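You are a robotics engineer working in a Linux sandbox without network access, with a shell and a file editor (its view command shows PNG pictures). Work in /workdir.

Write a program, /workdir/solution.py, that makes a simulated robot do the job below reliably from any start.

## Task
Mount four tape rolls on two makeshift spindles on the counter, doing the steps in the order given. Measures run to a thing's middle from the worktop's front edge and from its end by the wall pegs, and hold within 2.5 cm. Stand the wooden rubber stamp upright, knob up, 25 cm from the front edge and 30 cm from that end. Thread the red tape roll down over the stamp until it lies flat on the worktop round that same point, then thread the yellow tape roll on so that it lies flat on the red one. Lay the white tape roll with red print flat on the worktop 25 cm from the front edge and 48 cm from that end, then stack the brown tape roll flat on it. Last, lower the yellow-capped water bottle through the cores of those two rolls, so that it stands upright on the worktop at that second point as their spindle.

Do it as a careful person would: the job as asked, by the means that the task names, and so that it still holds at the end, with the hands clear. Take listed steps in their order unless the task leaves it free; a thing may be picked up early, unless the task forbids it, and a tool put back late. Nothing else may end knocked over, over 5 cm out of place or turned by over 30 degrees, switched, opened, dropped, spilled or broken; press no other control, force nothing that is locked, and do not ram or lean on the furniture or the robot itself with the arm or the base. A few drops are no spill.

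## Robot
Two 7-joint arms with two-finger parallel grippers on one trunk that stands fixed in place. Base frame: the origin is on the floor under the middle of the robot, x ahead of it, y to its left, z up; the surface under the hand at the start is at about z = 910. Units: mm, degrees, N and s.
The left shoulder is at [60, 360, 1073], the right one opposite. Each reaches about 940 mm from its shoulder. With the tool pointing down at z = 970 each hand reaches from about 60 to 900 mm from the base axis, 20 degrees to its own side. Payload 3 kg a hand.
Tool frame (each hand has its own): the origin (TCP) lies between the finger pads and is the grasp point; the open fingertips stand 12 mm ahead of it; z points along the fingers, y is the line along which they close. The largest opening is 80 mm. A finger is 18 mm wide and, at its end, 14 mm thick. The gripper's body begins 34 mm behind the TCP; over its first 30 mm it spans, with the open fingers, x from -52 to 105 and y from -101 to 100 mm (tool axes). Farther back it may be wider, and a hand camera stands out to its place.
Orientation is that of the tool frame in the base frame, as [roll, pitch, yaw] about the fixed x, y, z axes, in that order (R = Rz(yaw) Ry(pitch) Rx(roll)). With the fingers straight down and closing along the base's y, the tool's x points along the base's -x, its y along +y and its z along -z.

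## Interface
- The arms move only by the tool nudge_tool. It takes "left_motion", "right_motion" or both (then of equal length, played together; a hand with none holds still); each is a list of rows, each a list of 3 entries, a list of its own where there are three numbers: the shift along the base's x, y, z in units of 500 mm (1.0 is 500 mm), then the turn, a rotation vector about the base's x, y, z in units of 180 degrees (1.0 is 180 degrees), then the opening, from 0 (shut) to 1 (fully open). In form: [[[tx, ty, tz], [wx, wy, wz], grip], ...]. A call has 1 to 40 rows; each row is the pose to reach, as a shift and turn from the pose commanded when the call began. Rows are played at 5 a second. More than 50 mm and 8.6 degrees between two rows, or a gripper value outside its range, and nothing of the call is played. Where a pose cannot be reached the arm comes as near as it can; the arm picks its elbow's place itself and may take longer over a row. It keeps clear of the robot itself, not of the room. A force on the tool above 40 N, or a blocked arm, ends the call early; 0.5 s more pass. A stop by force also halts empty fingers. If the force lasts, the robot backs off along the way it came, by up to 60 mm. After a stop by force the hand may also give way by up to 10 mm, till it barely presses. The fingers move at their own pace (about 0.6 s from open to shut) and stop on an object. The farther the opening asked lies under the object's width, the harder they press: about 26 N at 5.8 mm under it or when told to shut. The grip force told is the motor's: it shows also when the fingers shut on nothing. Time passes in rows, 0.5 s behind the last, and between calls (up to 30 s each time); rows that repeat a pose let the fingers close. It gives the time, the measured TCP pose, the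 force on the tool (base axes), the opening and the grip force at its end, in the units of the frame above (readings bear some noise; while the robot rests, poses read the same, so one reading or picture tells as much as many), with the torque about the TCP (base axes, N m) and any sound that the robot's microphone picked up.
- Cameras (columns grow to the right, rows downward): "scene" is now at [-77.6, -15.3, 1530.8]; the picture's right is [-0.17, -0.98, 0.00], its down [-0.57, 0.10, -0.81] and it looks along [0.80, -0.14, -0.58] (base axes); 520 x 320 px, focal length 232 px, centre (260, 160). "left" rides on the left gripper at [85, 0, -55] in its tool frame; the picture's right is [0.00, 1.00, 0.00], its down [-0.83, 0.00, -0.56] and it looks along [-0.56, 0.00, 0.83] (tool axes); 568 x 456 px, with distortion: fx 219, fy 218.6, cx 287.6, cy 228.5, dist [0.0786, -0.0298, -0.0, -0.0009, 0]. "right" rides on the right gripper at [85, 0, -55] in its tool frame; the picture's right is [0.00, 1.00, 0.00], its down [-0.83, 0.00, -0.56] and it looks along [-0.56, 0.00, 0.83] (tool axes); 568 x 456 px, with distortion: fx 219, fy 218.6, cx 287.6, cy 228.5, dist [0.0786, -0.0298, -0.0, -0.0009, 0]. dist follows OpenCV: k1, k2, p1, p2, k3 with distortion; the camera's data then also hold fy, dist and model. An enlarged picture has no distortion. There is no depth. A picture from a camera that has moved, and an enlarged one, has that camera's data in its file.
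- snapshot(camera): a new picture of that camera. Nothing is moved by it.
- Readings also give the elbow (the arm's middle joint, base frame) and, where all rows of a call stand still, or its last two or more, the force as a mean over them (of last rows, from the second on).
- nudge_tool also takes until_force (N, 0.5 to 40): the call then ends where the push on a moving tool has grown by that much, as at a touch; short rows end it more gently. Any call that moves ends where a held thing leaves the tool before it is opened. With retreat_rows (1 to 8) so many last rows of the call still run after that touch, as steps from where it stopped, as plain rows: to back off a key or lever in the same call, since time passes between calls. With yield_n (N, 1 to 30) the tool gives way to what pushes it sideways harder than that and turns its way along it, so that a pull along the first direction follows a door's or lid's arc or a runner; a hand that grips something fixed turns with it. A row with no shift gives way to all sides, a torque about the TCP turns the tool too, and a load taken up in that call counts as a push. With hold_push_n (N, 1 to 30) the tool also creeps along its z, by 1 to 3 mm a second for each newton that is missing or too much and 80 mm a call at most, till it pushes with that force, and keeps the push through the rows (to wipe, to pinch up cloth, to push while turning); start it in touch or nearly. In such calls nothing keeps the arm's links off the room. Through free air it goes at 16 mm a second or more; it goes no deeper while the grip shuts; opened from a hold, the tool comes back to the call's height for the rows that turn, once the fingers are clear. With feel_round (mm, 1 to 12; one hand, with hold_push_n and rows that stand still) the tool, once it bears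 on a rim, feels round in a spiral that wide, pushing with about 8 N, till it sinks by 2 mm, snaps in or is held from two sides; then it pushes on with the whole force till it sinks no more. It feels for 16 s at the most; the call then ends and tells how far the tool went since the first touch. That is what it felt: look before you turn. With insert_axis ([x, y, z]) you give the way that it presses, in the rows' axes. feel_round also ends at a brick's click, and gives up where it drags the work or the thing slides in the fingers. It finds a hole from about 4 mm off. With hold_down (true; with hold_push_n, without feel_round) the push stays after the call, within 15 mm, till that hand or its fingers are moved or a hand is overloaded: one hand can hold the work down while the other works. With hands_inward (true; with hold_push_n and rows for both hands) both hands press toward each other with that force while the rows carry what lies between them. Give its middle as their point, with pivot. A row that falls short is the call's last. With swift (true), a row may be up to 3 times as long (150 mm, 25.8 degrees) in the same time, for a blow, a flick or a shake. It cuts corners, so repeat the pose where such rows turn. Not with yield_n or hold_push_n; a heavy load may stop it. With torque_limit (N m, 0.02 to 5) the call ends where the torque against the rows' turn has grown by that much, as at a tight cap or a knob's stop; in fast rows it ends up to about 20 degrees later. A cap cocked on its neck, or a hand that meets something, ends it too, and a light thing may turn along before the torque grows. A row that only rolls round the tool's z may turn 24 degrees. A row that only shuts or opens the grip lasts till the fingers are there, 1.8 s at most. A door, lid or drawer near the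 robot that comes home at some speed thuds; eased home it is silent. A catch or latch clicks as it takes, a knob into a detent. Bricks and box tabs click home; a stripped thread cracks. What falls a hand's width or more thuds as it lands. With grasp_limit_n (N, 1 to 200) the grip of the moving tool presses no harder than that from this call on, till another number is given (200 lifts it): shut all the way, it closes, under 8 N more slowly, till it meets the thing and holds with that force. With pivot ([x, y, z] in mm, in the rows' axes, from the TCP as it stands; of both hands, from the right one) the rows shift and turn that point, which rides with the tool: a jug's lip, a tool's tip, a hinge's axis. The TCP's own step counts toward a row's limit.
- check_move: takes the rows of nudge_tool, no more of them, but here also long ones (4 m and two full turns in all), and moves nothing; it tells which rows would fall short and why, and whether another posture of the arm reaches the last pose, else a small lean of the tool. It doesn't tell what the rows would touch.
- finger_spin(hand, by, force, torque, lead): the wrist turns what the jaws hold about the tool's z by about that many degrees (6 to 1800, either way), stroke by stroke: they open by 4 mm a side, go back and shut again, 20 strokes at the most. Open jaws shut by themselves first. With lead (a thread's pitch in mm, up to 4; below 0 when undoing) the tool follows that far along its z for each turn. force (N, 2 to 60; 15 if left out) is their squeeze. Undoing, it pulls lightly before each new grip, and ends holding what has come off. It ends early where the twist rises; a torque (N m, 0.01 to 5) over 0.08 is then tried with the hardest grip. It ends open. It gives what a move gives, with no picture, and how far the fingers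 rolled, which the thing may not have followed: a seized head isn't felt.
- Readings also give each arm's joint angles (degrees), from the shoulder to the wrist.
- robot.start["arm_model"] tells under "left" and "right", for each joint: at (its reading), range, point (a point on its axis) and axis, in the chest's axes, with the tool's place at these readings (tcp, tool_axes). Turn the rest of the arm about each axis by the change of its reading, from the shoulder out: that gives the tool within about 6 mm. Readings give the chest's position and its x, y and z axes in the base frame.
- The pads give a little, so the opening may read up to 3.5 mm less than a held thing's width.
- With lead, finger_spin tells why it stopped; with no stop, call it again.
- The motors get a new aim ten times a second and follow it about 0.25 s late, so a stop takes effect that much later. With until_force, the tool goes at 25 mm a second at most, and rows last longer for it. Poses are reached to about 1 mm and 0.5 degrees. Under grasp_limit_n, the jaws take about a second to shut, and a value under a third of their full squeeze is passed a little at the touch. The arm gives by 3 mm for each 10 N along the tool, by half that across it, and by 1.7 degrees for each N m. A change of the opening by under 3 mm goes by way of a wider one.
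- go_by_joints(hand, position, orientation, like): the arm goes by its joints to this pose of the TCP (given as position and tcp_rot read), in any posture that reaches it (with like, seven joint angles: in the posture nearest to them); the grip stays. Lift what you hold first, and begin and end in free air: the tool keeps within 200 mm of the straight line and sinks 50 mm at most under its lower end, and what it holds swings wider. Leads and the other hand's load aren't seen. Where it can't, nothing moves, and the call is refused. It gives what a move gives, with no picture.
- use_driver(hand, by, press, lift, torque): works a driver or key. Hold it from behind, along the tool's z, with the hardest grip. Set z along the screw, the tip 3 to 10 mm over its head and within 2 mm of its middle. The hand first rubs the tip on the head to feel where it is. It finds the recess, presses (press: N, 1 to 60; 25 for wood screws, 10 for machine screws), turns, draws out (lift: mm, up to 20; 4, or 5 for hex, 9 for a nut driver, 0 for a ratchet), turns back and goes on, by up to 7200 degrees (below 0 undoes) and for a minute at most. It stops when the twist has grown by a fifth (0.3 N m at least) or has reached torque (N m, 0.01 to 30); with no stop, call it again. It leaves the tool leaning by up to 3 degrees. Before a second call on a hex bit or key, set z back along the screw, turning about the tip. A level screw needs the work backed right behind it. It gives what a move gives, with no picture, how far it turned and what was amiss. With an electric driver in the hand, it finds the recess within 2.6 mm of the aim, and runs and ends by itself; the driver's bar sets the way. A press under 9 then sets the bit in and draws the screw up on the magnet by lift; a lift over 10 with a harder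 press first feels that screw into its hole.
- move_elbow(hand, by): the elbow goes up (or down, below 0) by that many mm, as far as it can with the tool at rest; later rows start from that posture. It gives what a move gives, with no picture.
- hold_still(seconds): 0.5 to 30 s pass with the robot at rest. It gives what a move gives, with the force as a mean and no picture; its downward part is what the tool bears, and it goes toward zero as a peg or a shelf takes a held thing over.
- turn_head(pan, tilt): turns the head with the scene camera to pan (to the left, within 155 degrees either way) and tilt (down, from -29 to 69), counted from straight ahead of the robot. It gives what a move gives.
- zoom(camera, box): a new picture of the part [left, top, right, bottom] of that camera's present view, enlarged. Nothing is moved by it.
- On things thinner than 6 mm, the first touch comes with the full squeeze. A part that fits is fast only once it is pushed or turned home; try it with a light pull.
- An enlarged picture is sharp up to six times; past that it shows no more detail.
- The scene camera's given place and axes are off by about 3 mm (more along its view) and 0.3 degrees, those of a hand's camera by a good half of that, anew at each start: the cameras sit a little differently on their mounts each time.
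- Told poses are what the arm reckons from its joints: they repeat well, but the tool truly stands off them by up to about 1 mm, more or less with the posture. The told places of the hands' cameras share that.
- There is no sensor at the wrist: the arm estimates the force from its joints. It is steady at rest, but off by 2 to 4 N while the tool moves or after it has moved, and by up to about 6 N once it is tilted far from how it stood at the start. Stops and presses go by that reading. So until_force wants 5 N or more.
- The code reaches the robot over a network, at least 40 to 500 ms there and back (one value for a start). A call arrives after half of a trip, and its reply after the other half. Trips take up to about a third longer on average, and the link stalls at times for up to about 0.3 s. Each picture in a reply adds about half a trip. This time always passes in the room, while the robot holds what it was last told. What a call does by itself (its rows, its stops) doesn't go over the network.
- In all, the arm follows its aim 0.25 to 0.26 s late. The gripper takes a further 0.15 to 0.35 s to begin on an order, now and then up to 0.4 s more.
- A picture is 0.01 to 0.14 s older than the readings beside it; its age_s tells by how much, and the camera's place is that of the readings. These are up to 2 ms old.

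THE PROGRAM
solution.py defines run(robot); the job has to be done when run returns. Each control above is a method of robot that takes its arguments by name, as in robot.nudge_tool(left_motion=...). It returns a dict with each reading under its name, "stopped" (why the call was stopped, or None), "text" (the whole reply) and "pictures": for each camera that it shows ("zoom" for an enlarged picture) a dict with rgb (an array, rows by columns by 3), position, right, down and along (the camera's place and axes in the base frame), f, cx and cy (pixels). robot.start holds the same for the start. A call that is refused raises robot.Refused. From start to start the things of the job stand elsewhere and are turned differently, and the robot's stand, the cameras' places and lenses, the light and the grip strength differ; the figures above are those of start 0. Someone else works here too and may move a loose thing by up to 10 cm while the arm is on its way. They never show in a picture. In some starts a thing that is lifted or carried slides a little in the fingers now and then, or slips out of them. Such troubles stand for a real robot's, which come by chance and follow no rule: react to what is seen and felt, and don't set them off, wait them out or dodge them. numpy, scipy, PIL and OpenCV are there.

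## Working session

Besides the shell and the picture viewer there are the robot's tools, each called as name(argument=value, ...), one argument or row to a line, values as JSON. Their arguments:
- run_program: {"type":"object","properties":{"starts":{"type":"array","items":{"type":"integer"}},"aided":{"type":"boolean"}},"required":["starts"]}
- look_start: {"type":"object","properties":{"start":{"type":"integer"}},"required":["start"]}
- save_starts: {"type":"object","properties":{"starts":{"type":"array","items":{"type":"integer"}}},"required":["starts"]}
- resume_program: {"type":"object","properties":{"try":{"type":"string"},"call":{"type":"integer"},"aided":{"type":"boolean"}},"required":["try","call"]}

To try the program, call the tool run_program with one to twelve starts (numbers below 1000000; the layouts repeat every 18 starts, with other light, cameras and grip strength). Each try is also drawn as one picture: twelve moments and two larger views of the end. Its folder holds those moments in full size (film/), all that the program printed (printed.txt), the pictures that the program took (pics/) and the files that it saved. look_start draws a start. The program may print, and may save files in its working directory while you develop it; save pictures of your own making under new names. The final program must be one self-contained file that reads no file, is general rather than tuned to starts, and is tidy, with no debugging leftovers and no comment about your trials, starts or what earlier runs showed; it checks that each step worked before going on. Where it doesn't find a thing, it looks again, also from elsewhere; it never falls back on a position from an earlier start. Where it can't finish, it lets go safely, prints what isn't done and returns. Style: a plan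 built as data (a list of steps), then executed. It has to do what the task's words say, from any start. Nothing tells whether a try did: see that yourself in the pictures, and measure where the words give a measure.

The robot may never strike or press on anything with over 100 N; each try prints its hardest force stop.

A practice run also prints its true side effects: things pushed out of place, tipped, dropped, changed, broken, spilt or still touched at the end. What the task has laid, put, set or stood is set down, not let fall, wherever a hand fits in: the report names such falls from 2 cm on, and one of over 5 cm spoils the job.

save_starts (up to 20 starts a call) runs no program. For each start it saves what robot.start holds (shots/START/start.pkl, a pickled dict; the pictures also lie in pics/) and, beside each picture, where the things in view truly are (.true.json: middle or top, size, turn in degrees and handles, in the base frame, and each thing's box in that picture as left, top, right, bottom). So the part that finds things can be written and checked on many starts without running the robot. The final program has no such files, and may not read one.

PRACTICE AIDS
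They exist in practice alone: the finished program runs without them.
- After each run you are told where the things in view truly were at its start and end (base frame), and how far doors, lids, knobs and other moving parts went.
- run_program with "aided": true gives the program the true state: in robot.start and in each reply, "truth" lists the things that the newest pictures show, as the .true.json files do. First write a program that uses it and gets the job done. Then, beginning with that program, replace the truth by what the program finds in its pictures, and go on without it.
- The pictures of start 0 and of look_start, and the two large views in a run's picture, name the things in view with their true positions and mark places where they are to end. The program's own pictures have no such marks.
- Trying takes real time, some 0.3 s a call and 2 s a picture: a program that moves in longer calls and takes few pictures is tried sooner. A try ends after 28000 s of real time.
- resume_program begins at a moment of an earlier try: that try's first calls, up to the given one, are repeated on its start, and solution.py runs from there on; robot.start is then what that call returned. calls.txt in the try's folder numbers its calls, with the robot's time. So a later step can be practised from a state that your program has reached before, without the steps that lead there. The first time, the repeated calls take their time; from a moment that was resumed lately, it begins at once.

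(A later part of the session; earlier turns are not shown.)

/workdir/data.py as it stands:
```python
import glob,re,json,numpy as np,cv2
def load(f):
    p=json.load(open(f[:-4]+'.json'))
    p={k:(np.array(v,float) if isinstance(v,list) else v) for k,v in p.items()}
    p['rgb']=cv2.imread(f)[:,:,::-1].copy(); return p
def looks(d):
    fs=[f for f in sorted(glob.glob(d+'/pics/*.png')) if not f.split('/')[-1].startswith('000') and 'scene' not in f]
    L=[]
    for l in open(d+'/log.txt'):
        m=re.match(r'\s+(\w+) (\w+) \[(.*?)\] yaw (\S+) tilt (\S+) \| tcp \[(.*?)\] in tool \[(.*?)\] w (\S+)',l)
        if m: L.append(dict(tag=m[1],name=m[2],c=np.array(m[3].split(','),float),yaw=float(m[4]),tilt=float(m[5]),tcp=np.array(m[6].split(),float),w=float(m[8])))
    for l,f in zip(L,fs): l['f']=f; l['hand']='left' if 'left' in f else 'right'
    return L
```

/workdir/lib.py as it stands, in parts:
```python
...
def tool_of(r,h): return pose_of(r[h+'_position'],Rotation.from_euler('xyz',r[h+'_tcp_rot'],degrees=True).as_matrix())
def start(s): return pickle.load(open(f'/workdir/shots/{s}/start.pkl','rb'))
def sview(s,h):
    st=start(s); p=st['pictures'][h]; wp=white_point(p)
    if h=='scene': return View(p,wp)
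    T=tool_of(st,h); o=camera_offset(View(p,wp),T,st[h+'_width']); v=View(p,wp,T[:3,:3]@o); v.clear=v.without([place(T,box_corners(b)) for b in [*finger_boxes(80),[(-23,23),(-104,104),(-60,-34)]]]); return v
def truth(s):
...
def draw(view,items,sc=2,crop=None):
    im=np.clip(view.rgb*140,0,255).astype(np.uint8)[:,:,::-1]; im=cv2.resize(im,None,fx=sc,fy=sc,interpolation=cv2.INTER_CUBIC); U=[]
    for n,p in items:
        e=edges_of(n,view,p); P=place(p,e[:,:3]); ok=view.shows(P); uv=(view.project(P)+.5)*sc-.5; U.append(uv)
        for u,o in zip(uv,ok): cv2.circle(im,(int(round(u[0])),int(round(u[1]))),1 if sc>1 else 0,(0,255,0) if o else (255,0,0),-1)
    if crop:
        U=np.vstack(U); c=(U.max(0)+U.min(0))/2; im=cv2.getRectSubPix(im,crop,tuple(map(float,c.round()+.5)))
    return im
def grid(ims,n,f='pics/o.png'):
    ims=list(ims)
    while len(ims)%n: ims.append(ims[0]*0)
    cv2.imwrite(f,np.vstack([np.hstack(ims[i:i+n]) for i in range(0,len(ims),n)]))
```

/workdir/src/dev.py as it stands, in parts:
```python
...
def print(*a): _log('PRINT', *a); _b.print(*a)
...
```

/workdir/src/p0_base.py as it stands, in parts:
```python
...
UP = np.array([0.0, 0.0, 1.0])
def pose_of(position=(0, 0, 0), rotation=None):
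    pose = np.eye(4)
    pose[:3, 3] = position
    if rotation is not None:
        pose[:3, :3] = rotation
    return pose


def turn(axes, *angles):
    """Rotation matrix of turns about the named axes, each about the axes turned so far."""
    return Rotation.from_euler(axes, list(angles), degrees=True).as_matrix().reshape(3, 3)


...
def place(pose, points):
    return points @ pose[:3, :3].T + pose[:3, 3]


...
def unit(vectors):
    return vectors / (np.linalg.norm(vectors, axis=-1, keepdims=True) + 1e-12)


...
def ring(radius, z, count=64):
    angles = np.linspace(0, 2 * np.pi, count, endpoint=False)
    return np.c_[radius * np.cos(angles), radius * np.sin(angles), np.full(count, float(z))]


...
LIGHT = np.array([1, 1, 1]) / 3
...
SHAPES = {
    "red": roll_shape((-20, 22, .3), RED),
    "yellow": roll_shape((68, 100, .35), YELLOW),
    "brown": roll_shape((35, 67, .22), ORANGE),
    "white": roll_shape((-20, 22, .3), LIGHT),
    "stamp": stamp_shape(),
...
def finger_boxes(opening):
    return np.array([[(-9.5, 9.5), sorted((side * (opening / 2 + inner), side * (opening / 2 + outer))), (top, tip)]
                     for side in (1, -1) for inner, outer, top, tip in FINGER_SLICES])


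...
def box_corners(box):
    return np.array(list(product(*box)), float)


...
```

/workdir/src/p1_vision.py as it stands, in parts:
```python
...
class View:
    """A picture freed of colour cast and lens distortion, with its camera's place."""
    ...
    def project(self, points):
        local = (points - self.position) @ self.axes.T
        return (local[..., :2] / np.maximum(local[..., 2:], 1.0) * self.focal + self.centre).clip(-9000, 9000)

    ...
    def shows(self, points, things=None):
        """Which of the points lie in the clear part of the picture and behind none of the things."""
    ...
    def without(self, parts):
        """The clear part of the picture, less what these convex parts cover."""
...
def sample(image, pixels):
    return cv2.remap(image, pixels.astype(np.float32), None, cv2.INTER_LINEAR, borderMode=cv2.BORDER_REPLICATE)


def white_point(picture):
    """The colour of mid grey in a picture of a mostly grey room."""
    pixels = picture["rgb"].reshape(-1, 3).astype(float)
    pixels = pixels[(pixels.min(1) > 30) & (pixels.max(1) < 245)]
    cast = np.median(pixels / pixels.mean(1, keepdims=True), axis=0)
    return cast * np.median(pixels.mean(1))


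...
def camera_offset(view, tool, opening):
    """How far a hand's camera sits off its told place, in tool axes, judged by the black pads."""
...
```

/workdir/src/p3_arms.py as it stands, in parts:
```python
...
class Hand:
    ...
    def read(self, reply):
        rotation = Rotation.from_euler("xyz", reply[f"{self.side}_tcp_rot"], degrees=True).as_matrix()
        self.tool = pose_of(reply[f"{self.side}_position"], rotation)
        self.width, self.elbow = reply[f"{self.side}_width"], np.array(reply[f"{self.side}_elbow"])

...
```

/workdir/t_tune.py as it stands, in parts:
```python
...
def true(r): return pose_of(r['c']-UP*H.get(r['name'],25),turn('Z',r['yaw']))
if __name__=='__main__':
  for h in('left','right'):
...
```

View /workdir/runs/011_start0/film.png

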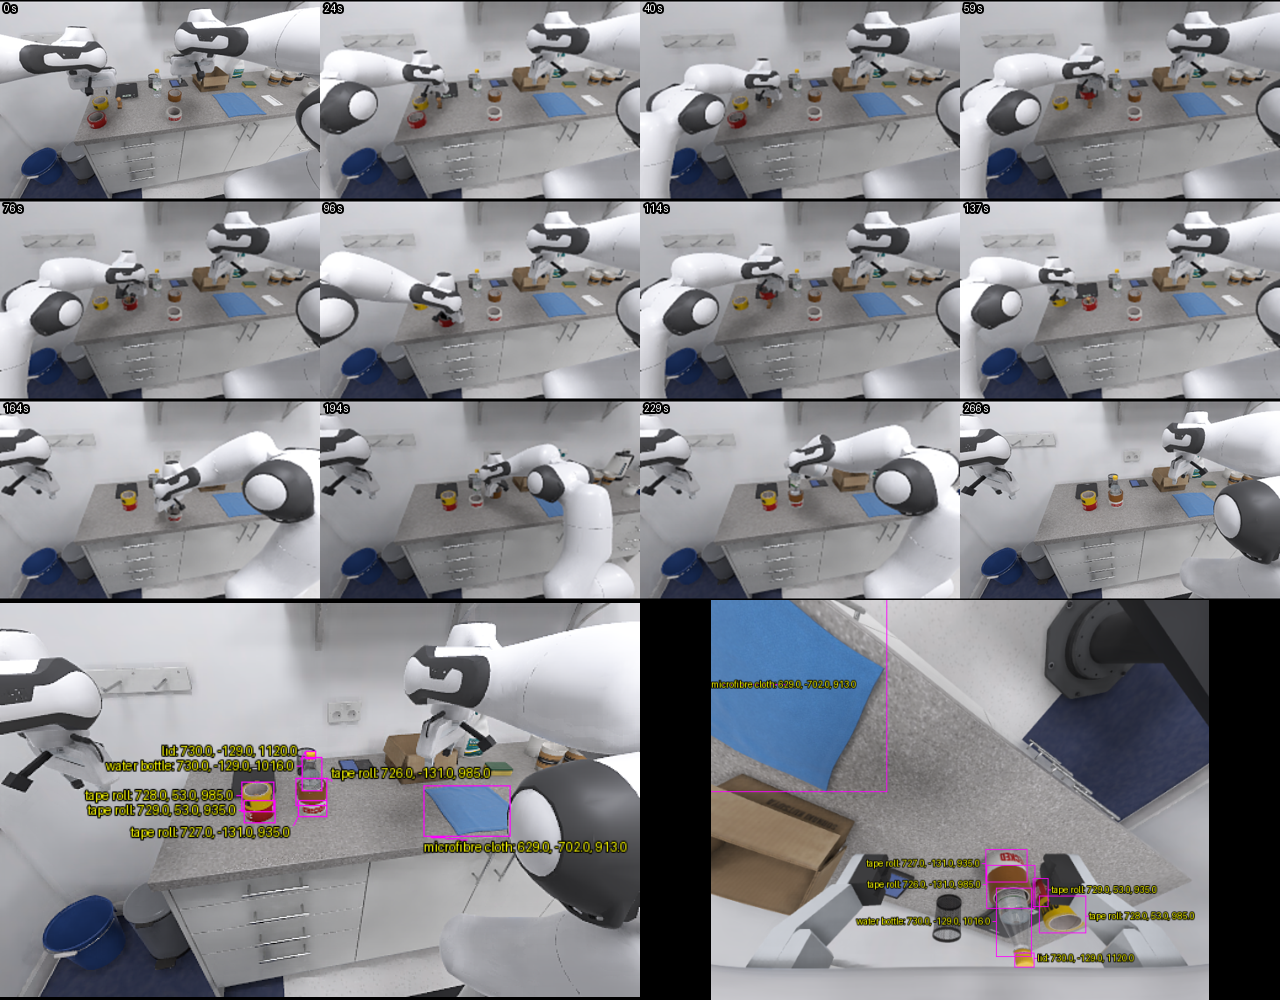

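```bash
cd /workdir && cat > rv.py <<'E'
from lib import *
import data
def views(d):
    D=pickle.load(open(d+'/views.pkl','rb')); return D
def getview(d,n):
    r=[v for v in views(d)['views'] if v['n']==n][0]
    f=glob.glob(f'{d}/pics/{n:03d}_*.png')[0]
    v=View(data.load(f),r['white'],r['shift']); v.clear=np.unpackbits(r['clear'])[:v.clear.size].reshape(v.clear.shape); return v,r
def cmap(d):
    D=views(d); im=np.zeros((850,1350,3),np.uint8)
    for p in D['clutter'][np.argsort(D['clutter'][:,2])]:
        u,w=int(600-p[1]),int(1200-p[0]); cv2.rectangle(im,(u-6,w-6),(u+6,w+6),cv2.applyColorMap(np.uint8([[(p[2]-910)*1.5]]),cv2.COLORMAP_JET)[0,0].tolist(),-1)
    for n,p in D['views'][5]['poses'].items(): cv2.circle(im,(int(600-p[1,3]),int(1200-p[0,3])),int(SHAPES[n].radius),(255,255,255),2)
    return cv2.resize(im,None,fx=.5,fy=.5,interpolation=cv2.INTER_AREA)
if __name__=='__main__':
    d=sys.argv[1]; ims=[]
    for n in map(int,sys.argv[2:]):
        v,r=getview(d,n); im=draw(v,list(r['poses'].items()),1); im[v.clear==0]=(im[v.clear==0]*.75).astype(np.uint8); cv2.putText(im,str(n),(5,20),0,.6,(0,255,255),2); ims.append(im)
    grid(ims,min(3,len(ims)))
E
cat > t1.py <<'E'
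from rv import *
d='runs/011_start0'
v,r=getview(d,18); P=r['poses']['stamp']; true=pose_of([742,121,942.4],turn('Z',180))
a=draw(v,[('stamp',true)],2,(450,425))
v,r=getview(d,7); b=draw(v,[('bottle',pose_of([830,-156,910]))],4,(450,425))
cv2.imwrite('pics/o.png',np.hstack([a,b,cmap(d)]))
E
python3 t1.py; grep -E "held bottle|saw bottle|STEP|PRINT|MISS|SURV" runs/011_start0/log.txt | cut -c1-150 | tail -32
```

```text
  0    0.0 SURVEY
 11   16.3       saw bottle [ 832.  -154.5  909.9] t0.0 sup 0.75 seen 1.00 gr 1.9 ERR [ 2.   1.5 -0.1] truetilt 0
 11   16.3 STEP stamp
 13   23.9       MISSED brown 0.5728643216080402
 21   34.6       MISSED bottle 0.0
 28   43.9 STEP red
 39   59.4       MISSED bottle 0.0
 47   72.7 STEP stamp
 64   98.4 STEP red
 74  112.0       MISSED white 0.43617021276595747
 75  112.0       MISSED bottle 0.0
 83  125.6 STEP yellow
 94  140.7       MISSED bottle 0.0
101  150.7 STEP white
122  182.8 STEP brown
140  208.3 STEP bottle
142  212.4       saw bottle [ 830.6 -156.4  909.7] t0.0 sup 0.78 seen 0.81 gr 0.6 ERR [ 0.6 -0.4 -0.3] truetilt 0
147  220.4       held bottle tcp in thing [ -0.6  -1.9 201.5] [ 824.2 -157.4  943.5] t2.3 sup 0.79 ERR [-1.7 -0.3  0.4] truetilt 1
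150  224.6       held bottle tcp in thing [ -0.4  -1.7 201.4] [ 724.7 -130.4 1023.4] t0.4 sup 0.79 ERR [-1.7 -0.6  0.4] truetilt 2
154  228.6       held bottle tcp in thing [ -0.2  -1.8 201.4] [ 725.9 -129.9 1005.6] t0.7 sup 0.79 ERR [-1.1 -1.3  0.6] truetilt 2
156  230.2       held bottle tcp in thing [ -0.2  -1.9 201. ] [ 726.  -126.3 1023.6] t1.1 sup 0.79 ERR [-0.9 -1.4  0.6] truetilt 3
158  231.9       held bottle tcp in thing [ -0.1  -1.3 200.8] [ 725.4 -129.1 1024.4] t0.7 sup 0.80 ERR [-1.3 -1.3  0.4] truetilt 2
163  240.9       held bottle tcp in thing [ -0.3  -1.9 201. ] [ 726.2 -132.5  911.8] t0.5 sup 0.77 ERR [-0.8 -0.6  0.8] truetilt 2
166  244.9       saw bottle [ 730.3 -128.5  909.7] t0.0 sup 0.79 seen 0.74 gr 0.7 ERR [ 0.3  0.5 -0.3] truetilt 0
166  244.9 SURVEY
178  265.6 PRINT All steps are done.Traceback (most recent call last):
  File "/workdir/t1.py", line 3, in <module>
    v,r=getview(d,18); P=r['poses']['stamp']; true=pose_of([742,121,942.4],turn('Z',180))
        ~~~~~~~^^^^^^
  File "/workdir/rv.py", line 7, in getview
    f=glob.glob(f'{d}/pics/{n:03d}_*.png')[0]
      ~~~~~~~~~~~~~~~~~~~~~~~~~~~~~~~~~~~~^^^
IndexError: list index out of range
```

View /workdir/pics/o.png

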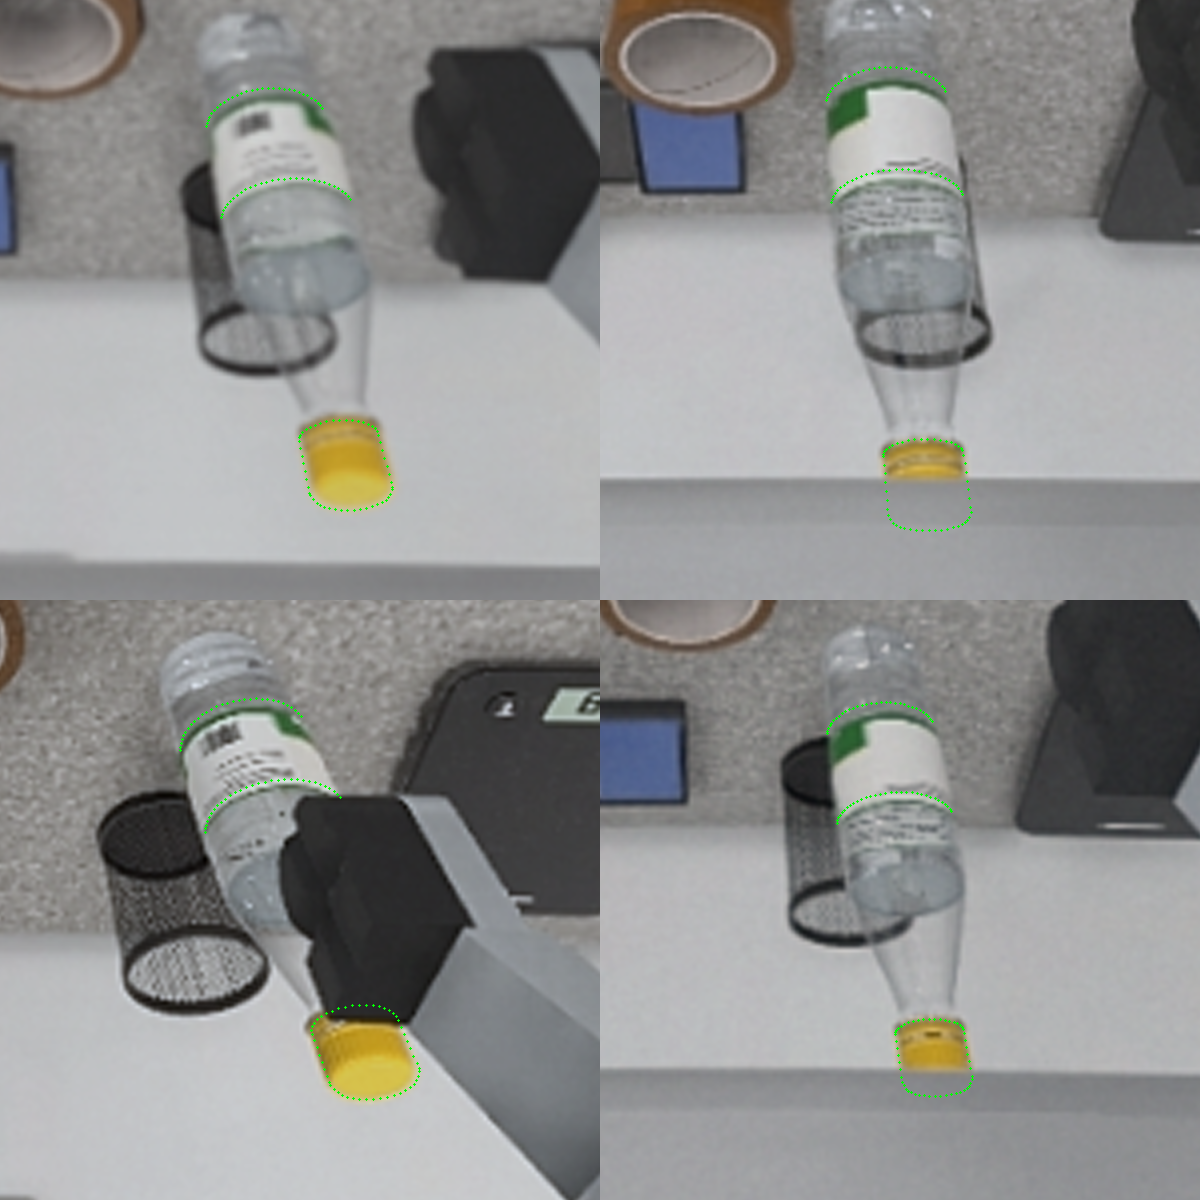

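```bash
cd /workdir && ls runs/011_start0/pics | grep png | head -14 | tr '\n' ' '; ls runs/011_start0/pics | grep -c png; head -8 runs/011_start0/calls.txt | cut -c1-100
python3 - <<'E'
s=open('rv.py').read()
s=s.replace("""    r=[v for v in views(d)['views'] if v['n']==n][0]
    f=glob.glob(f'{d}/pics/{n:03d}_*.png')[0]
""","""    V=views(d)['views']; i=[v['n'] for v in V].index(n); r=V[i]
    fs=[f for f in sorted(glob.glob(d+'/pics/*.png'),key=lambda f:int(f.split('/')[-1].split('_')[0])) if '/000_' not in f]
    f=fs[i+len(fs)-len(V)] if len(fs)>=len(V) else fs[i]
""")
open('rv.py','w').write(s)
E
python3 t1.py
```

```text
000_left.png 000_right.png 000_scene.png 002_left.png 006_left.png 008_right.png 011_right.png 013_right.png 016_left.png 022_left.png 025_left.png 026_right.png 029_left.png 034_left.png 65
1 1.8 s nudge_tool
2 2.0 s snapshot
3 4.4 s nudge_tool
4 7.6 s nudge_tool
5 7.8 s snapshot
6 10.6 s nudge_tool
7 10.8 s snapshot
8 13.5 s nudge_tool
```

View /workdir/pics/o.png

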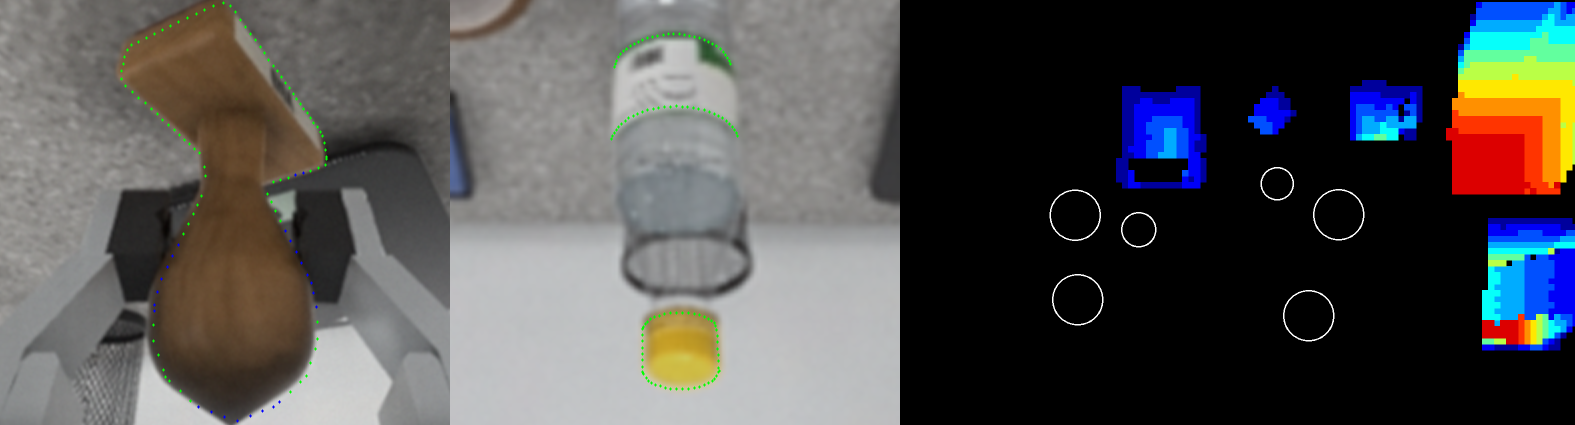

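```bash
cd /workdir && cat > t_tune.py <<'E'
from lib import *
import data
rows=pickle.load(open('fitrows.pkl','rb'))
H={'stamp':39,'bottle':106}
wps={}
def view(r):
    k=(r['s'],r['hand'])
    if k not in wps:
        st=start(r['s']); p=st['pictures'][r['hand']]; w=white_point(p); wps[k]=w,camera_offset(View(p,w),tool_of(st,r['hand']),80)
    T=r['T']; v=View(data.load(r['f']),wps[k][0],T[:3,:3]@wps[k][1]); v.clear=v.without([place(T,box_corners(b)) for b in [*finger_boxes(r['w']),[(-23,23),(-104,104),(-60,-34)]]]); return v
def true(r): return pose_of(r['c']-UP*H.get(r['name'],25),turn('Z',r['yaw']))
E
cat > t2.py <<'E'
from t_tune import *
ims=[]
for s in (1,4,7):
    r=[r for r in rows if r['s']==s and r['name']=='bottle' and r['tag']=='above'][0]
    v=view(r); T=true(r); P=place(T,np.array([[[32*np.cos(a),32*np.sin(a),z] for a in np.radians(np.arange(90,270,.8))] for z in np.arange(125,95,-.25)]))
    ims.append((sample(v.rgb,v.project(P))*140).clip(0,255).astype(np.uint8)[:,:,::-1])
for s in (1,4,7):
    v=sview(s,'right'); T=truth(s)['bottle']; P=place(T,np.array([[[32*np.cos(a),32*np.sin(a),z] for a in np.radians(np.arange(90,270,.8))] for z in np.arange(125,95,-.25)]))
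    ims.append((sample(v.rgb,v.project(P))*140).clip(0,255).astype(np.uint8)[:,:,::-1])
ims=[cv2.resize(i,None,fx=2,fy=2) for i in ims]
for i in ims:
    for z in(105,110,115): cv2.line(i,(0,(125-z)*8),(450,(125-z)*8),(0,0,255),1)
grid(ims,3)
E
python3 t2.py
```

```text
(no output)
```

View /workdir/pics/o.png

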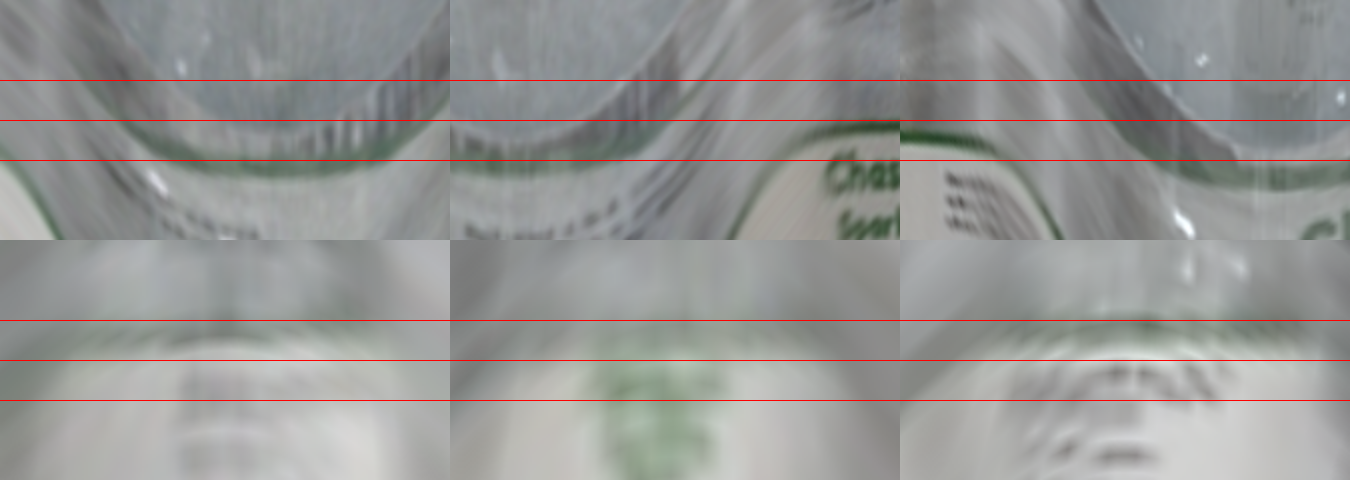

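```bash
cd /workdir && cat > t3.py <<'E'
from t_tune import *
import lib
near=[(view(r),true(r)) for r in rows if r['name']=='bottle' and r['tag']=='above']
far=[(sview(s,'right'),truth(s)['bottle']) for s in range(24)]
def score(S,r,z,tint,kind):
    tot=[]
    for v,T in S:
        rad=ring(1,0,180); eye=v.position-T[:3,3]; P=r*rad+z*UP; m=(unit(eye-P)*rad).sum(1)>.15; P=P[m]+T[:3,3]; P=P[v.shows(P)]
        if len(P)<10: continue
        f=lambda dz: (sample(v.rgb,v.project(P+dz*UP)[None])[0]@tint).mean()
        tot.append(f(0)-(f(3)+f(-3))/2 if kind==0 else kind*(f(-1)-f(1)))
    return np.mean(tot) if tot else 0
G=np.array([-.8,1,-.2])
for nm,S in(('near',near),('far',far)):
    for lab,zs,tint,kind in(('top green',np.arange(102,118,.5),G,0),('top light',np.arange(102,118,.5),LIGHT,1),('foot light',np.arange(56,72,.5),LIGHT,-1)):
        rs=np.arange(27,35,.5); M=np.array([[score(S,r,z,tint,kind) for z in zs] for r in rs]); i,j=np.unravel_index(M.argmax(),M.shape)
        print(nm,lab,rs[i],zs[j],'%.3f'%M.max(),'best z per r',[(float(r),float(zs[m.argmax()]),round(float(m.max()),3)) for r,m in zip(rs[::4],M[::4])])
E
python3 t3.py
```

```text
near top green 32.5 109.5 0.123 best z per r [(27.0, 105.0, 0.084), (29.0, 106.5, 0.097), (31.0, 108.5, 0.113), (33.0, 110.0, 0.122)]
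near top light 33.0 109.0 0.484 best z per r [(27.0, 104.0, 0.271), (29.0, 105.5, 0.321), (31.0, 107.0, 0.395), (33.0, 109.0, 0.484)]
near foot light 27.5 68.0 0.217 best z per r [(27.0, 67.0, 0.143), (29.0, 68.5, 0.137), (31.0, 71.5, 0.066), (33.0, 56.0, 0.0)]
far top green 29.5 110.0 0.014 best z per r [(27.0, 108.5, 0.013), (29.0, 110.0, 0.014), (31.0, 111.0, 0.014), (33.0, 112.5, 0.014)]
far top light 30.0 109.0 0.144 best z per r [(27.0, 106.5, 0.125), (29.0, 108.0, 0.138), (31.0, 109.5, 0.144), (33.0, 111.0, 0.136)]
far foot light 30.5 65.5 0.123 best z per r [(27.0, 62.5, 0.112), (29.0, 64.5, 0.119), (31.0, 66.0, 0.116), (33.0, 68.0, 0.115)]
```

```bash
cd /workdir && cat build.py && wc -l src/*.py && cat src/p0_base.py
```

```text
import glob,sys
s=''.join(open(f).read() for f in sorted(glob.glob('/workdir/src/p[0-9]_*.py')))
for a in sys.argv[1:]: s+=open(f'/workdir/src/{a}.py').read()
open('/workdir/solution.py','w').write(s); compile(s,'solution.py','exec'); print(s.count('\n'),'lines')
  148 src/aided.py
   65 src/dev.py
  223 src/p0_base.py
  215 src/p1_vision.py
  196 src/p2_find.py
  130 src/p3_arms.py
  121 src/p4_plan.py
  440 src/p5_job.py
 1538 total
"""Mount four tape rolls on two makeshift spindles: a rubber stamp and a water bottle.

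Lengths are in mm and angles in degrees. A pose is a 4 x 4 matrix in the robot's base frame;
a thing's own frame has its origin in the middle of its foot and its z along its axis.
"""
from collections import Counter
from dataclasses import dataclass
from itertools import islice, product

import cv2
import numpy as np
from scipy import ndimage
from scipy.spatial import cKDTree
from scipy.spatial.transform import Rotation

# ------------------------------------------------------------------------------------ the plan


@dataclass(frozen=True)
class Step:
    words: str
    thing: str
    spot: tuple        # from the worktop's front edge, and from its end by the wall pegs
    height: float = 0  # of the thing's foot over the worktop
    centre_on: str = None


FIRST_SPOT, SECOND_SPOT = (250, 300), (250, 480)
PLAN = [
    Step("stand the rubber stamp upright on the first point", "stamp", FIRST_SPOT),
    Step("thread the red roll down over the stamp", "red", FIRST_SPOT, 0, "stamp"),
    Step("thread the yellow roll on to the red one", "yellow", FIRST_SPOT, 50, "red"),
    Step("lay the white roll on the second point", "white", SECOND_SPOT),
    Step("stack the brown roll on the white one", "brown", SECOND_SPOT, 50, "white"),
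    Step("lower the bottle through both cores", "bottle", SECOND_SPOT, 0, "brown"),
]

# ------------------------------------------------------------------------------------ geometry

WORKTOP_Z = 910.0
UP = np.array([0.0, 0.0, 1.0])


def pose_of(position=(0, 0, 0), rotation=None):
    pose = np.eye(4)
    pose[:3, 3] = position
    if rotation is not None:
        pose[:3, :3] = rotation
    return pose


def turn(axes, *angles):
    """Rotation matrix of turns about the named axes, each about the axes turned so far."""
    return Rotation.from_euler(axes, list(angles), degrees=True).as_matrix().reshape(3, 3)


def pointing(yaw, lean=0.0):
    """Tool orientation: fingers down, then leant away from the camera's side, then turned."""
    return turn("ZY", yaw, 180 - lean)


def place(pose, points):
    return points @ pose[:3, :3].T + pose[:3, 3]


def shifted(pose, shift):
    return pose_of(pose[:3, 3] + shift, pose[:3, :3])


def inverse(pose):
    return pose_of(-pose[:3, :3].T @ pose[:3, 3], pose[:3, :3].T)


def unit(vectors):
    return vectors / (np.linalg.norm(vectors, axis=-1, keepdims=True) + 1e-12)


def tilt_of(pose):
    return np.degrees(np.arccos(np.clip(pose[2, 2], -1, 1)))


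def level(pose):
    """The least rotation that stands the pose's z upright."""
    axis = np.cross(pose[:3, 2], UP)
    return Rotation.from_rotvec(unit(axis) * np.radians(tilt_of(pose))).as_matrix()


def apart(a, b):
    """Distance in plan between two poses."""
    return np.linalg.norm(a[:2, 3] - b[:2, 3])


def ring(radius, z, count=64):
    angles = np.linspace(0, 2 * np.pi, count, endpoint=False)
    return np.c_[radius * np.cos(angles), radius * np.sin(angles), np.full(count, float(z))]


def lathe(profile, count=64):
    return np.vstack([ring(radius, z, count) for radius, z in profile])


def rounded_block(half_x, half_y, bottom, top, radius):
    ball = lathe([(radius * np.cos(a), radius * np.sin(a)) for a in np.radians([-90, -45, 0, 45, 90])], 8)
    middles = product((radius - half_x, half_x - radius), (radius - half_y, half_y - radius),
                      (bottom + radius, top - radius))
    return np.vstack([ball + middle for middle in middles])


def skin(profile, spacing=7.0):
    """Points all over a turned surface."""
    rings = []
    for start, end in zip(profile, profile[1:]):
        for radius, z in np.linspace(start, end, int(np.hypot(*np.subtract(end, start)) / spacing) + 2):
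            rings.append(ring(radius, z, int(2 * np.pi * radius / spacing) + 1))
    return np.unique(np.vstack(rings).round(1), axis=0)


# ---------------------------------------------------------------------------------- the things

LIGHT = np.array([1, 1, 1]) / 3
RED, YELLOW, ORANGE = np.array([[1, -.5, -.5], [.5, .5, -1], [1, 0, -1]])
CORE_RADIUS, TAPE_RADIUS, ROLL_RADIUS, ROLL_HEIGHT = 38.0, 40.5, 50.3, 50.0


@dataclass(frozen=True, eq=False)
class Shape:
    kind: str
    hue: tuple          # range of hue, and least saturation, of its telling colour
    tint: np.ndarray    # weights of red, green and blue that set it off from grey
    tinted: list        # convex parts of that colour
    spots: np.ndarray   # points that show that colour
    points: np.ndarray  # points all over it
    profile: list       # its outer radius at rising heights
    bore: float
    fallen: list        # poses in which it can lie on the worktop, knocked over

    @property
    def height(self):
        return self.profile[-1][1]

    @property
    def radius(self):
        return max(radius for radius, _ in self.profile)

    def contains(self, points, margin):
        radii, heights = np.transpose(self.profile)
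        radius, z = np.hypot(points[..., 0], points[..., 1]), points[..., 2]
        return (0 < z) & (z < self.height) & (self.bore - margin < radius) & (radius < np.interp(z, heights, radii) + margin)


def lying(height, tip=90, twist=0):
    return pose_of(UP * height, turn("YZ", tip, twist))


def roll_shape(hue, tint):
    side = [(ROLL_RADIUS, 0), (ROLL_RADIUS, ROLL_HEIGHT)]
    spots = lathe([(45.5, 0), (ROLL_RADIUS, 8), (ROLL_RADIUS, 25), (ROLL_RADIUS, 42), (45.5, ROLL_HEIGHT)], 36)
    points = skin([(CORE_RADIUS, 0), *side, (CORE_RADIUS, ROLL_HEIGHT)], 11)
    return Shape("roll", hue, tint, [lathe(side)], spots, points, side, CORE_RADIUS, [lying(ROLL_RADIUS)])


def stamp_shape():
    neck = [(8.5, 17), (6.9, 35)]
    knob = [(6.9, 35), (15.2, 57), (15.6, 61), (15.1, 66), (12.4, 71.3), (7, 75.2), (0, 77.5)]
    parts = [rounded_block(30.4, 15.4, 4, 17, 2.5), lathe(neck, 24), lathe(knob, 40)]
    block = np.array(list(product(np.linspace(-30, 30, 7), (-15, 0, 15), (0, 17))))
    return Shape("stamp", (42, 67, .3), ORANGE, parts, lathe([(10, 17), (5, 45), (10, 60), (6, 70)], 10),
                 np.vstack([block, skin(neck + knob[1:], 6)]), [(34, 0), (34, 16.9), *neck, *knob[1:]], 0,
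                 [lying(16, 90, 90), lying(29.5, 104)])


def bottle_shape():
    body = [(28, 0), (32, 6), (32, 132), (13, 190)]
    cap = [(15.6, 198.5), (15.6, 214.8), (14.5, 216.3)]
    return Shape("bottle", (70, 100, .5), YELLOW, [lathe(cap, 40)], lathe([(9, 206), (9, 212)], 12),
                 skin(body + cap, 11), body + cap, 0, [lying(32)])


SHAPES = {
    "red": roll_shape((-20, 22, .3), RED),
    "yellow": roll_shape((68, 100, .35), YELLOW),
    "brown": roll_shape((35, 67, .22), ORANGE),
    "white": roll_shape((-20, 22, .3), LIGHT),
    "stamp": stamp_shape(),
    "bottle": bottle_shape(),
}
LABEL_RADIUS, LABEL_FOOT, LABEL_TOP = 32.2, 62.5, 108.0

# ------------------------------------------------------------------------------------ the hand

# Boxes in the tool frame, each as its ranges of x, y and z.
HAND_BODY = np.array([
    [(-23, 23), (-104, 104), (-122, -34)],   # slab that carries the fingers
    [(-53, -23), (-18, 18), (-82, -42)],     # box on its back
    [(75, 112), (-16, 16), (-82, -46)],      # camera
    [(23, 80), (-8, 8), (-97, -62)],         # camera's bracket
    [(-46, 46), (-46, 46), (-260, -100)],    # wrist
    [(-30, 30), (0, 92), (-152, -108)],      # grip on the wrist
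], float)
FINGER_SLICES = [(0, 14.5, -7, 12), (5, 18, -13, -7), (8, 22, -20, -13), (10, 26, -34, -20)]


def finger_boxes(opening):
    return np.array([[(-9.5, 9.5), sorted((side * (opening / 2 + inner), side * (opening / 2 + outer))), (top, tip)]
                     for side in (1, -1) for inner, outer, top, tip in FINGER_SLICES])


def hand_boxes(opening):
    return np.vstack([HAND_BODY, finger_boxes(opening)])


def box_corners(box):
    return np.array(list(product(*box)), float)


def box_distance(boxes, points):
    """Signed distance from the nearest box to the nearest point."""
    if not len(points):
        return np.inf
    over = np.abs(points[:, None] - boxes.mean(2)) - np.ptp(boxes, axis=2) / 2
    return (np.linalg.norm(np.maximum(over, 0), axis=2) + np.minimum(over.max(2), 0)).min()
```

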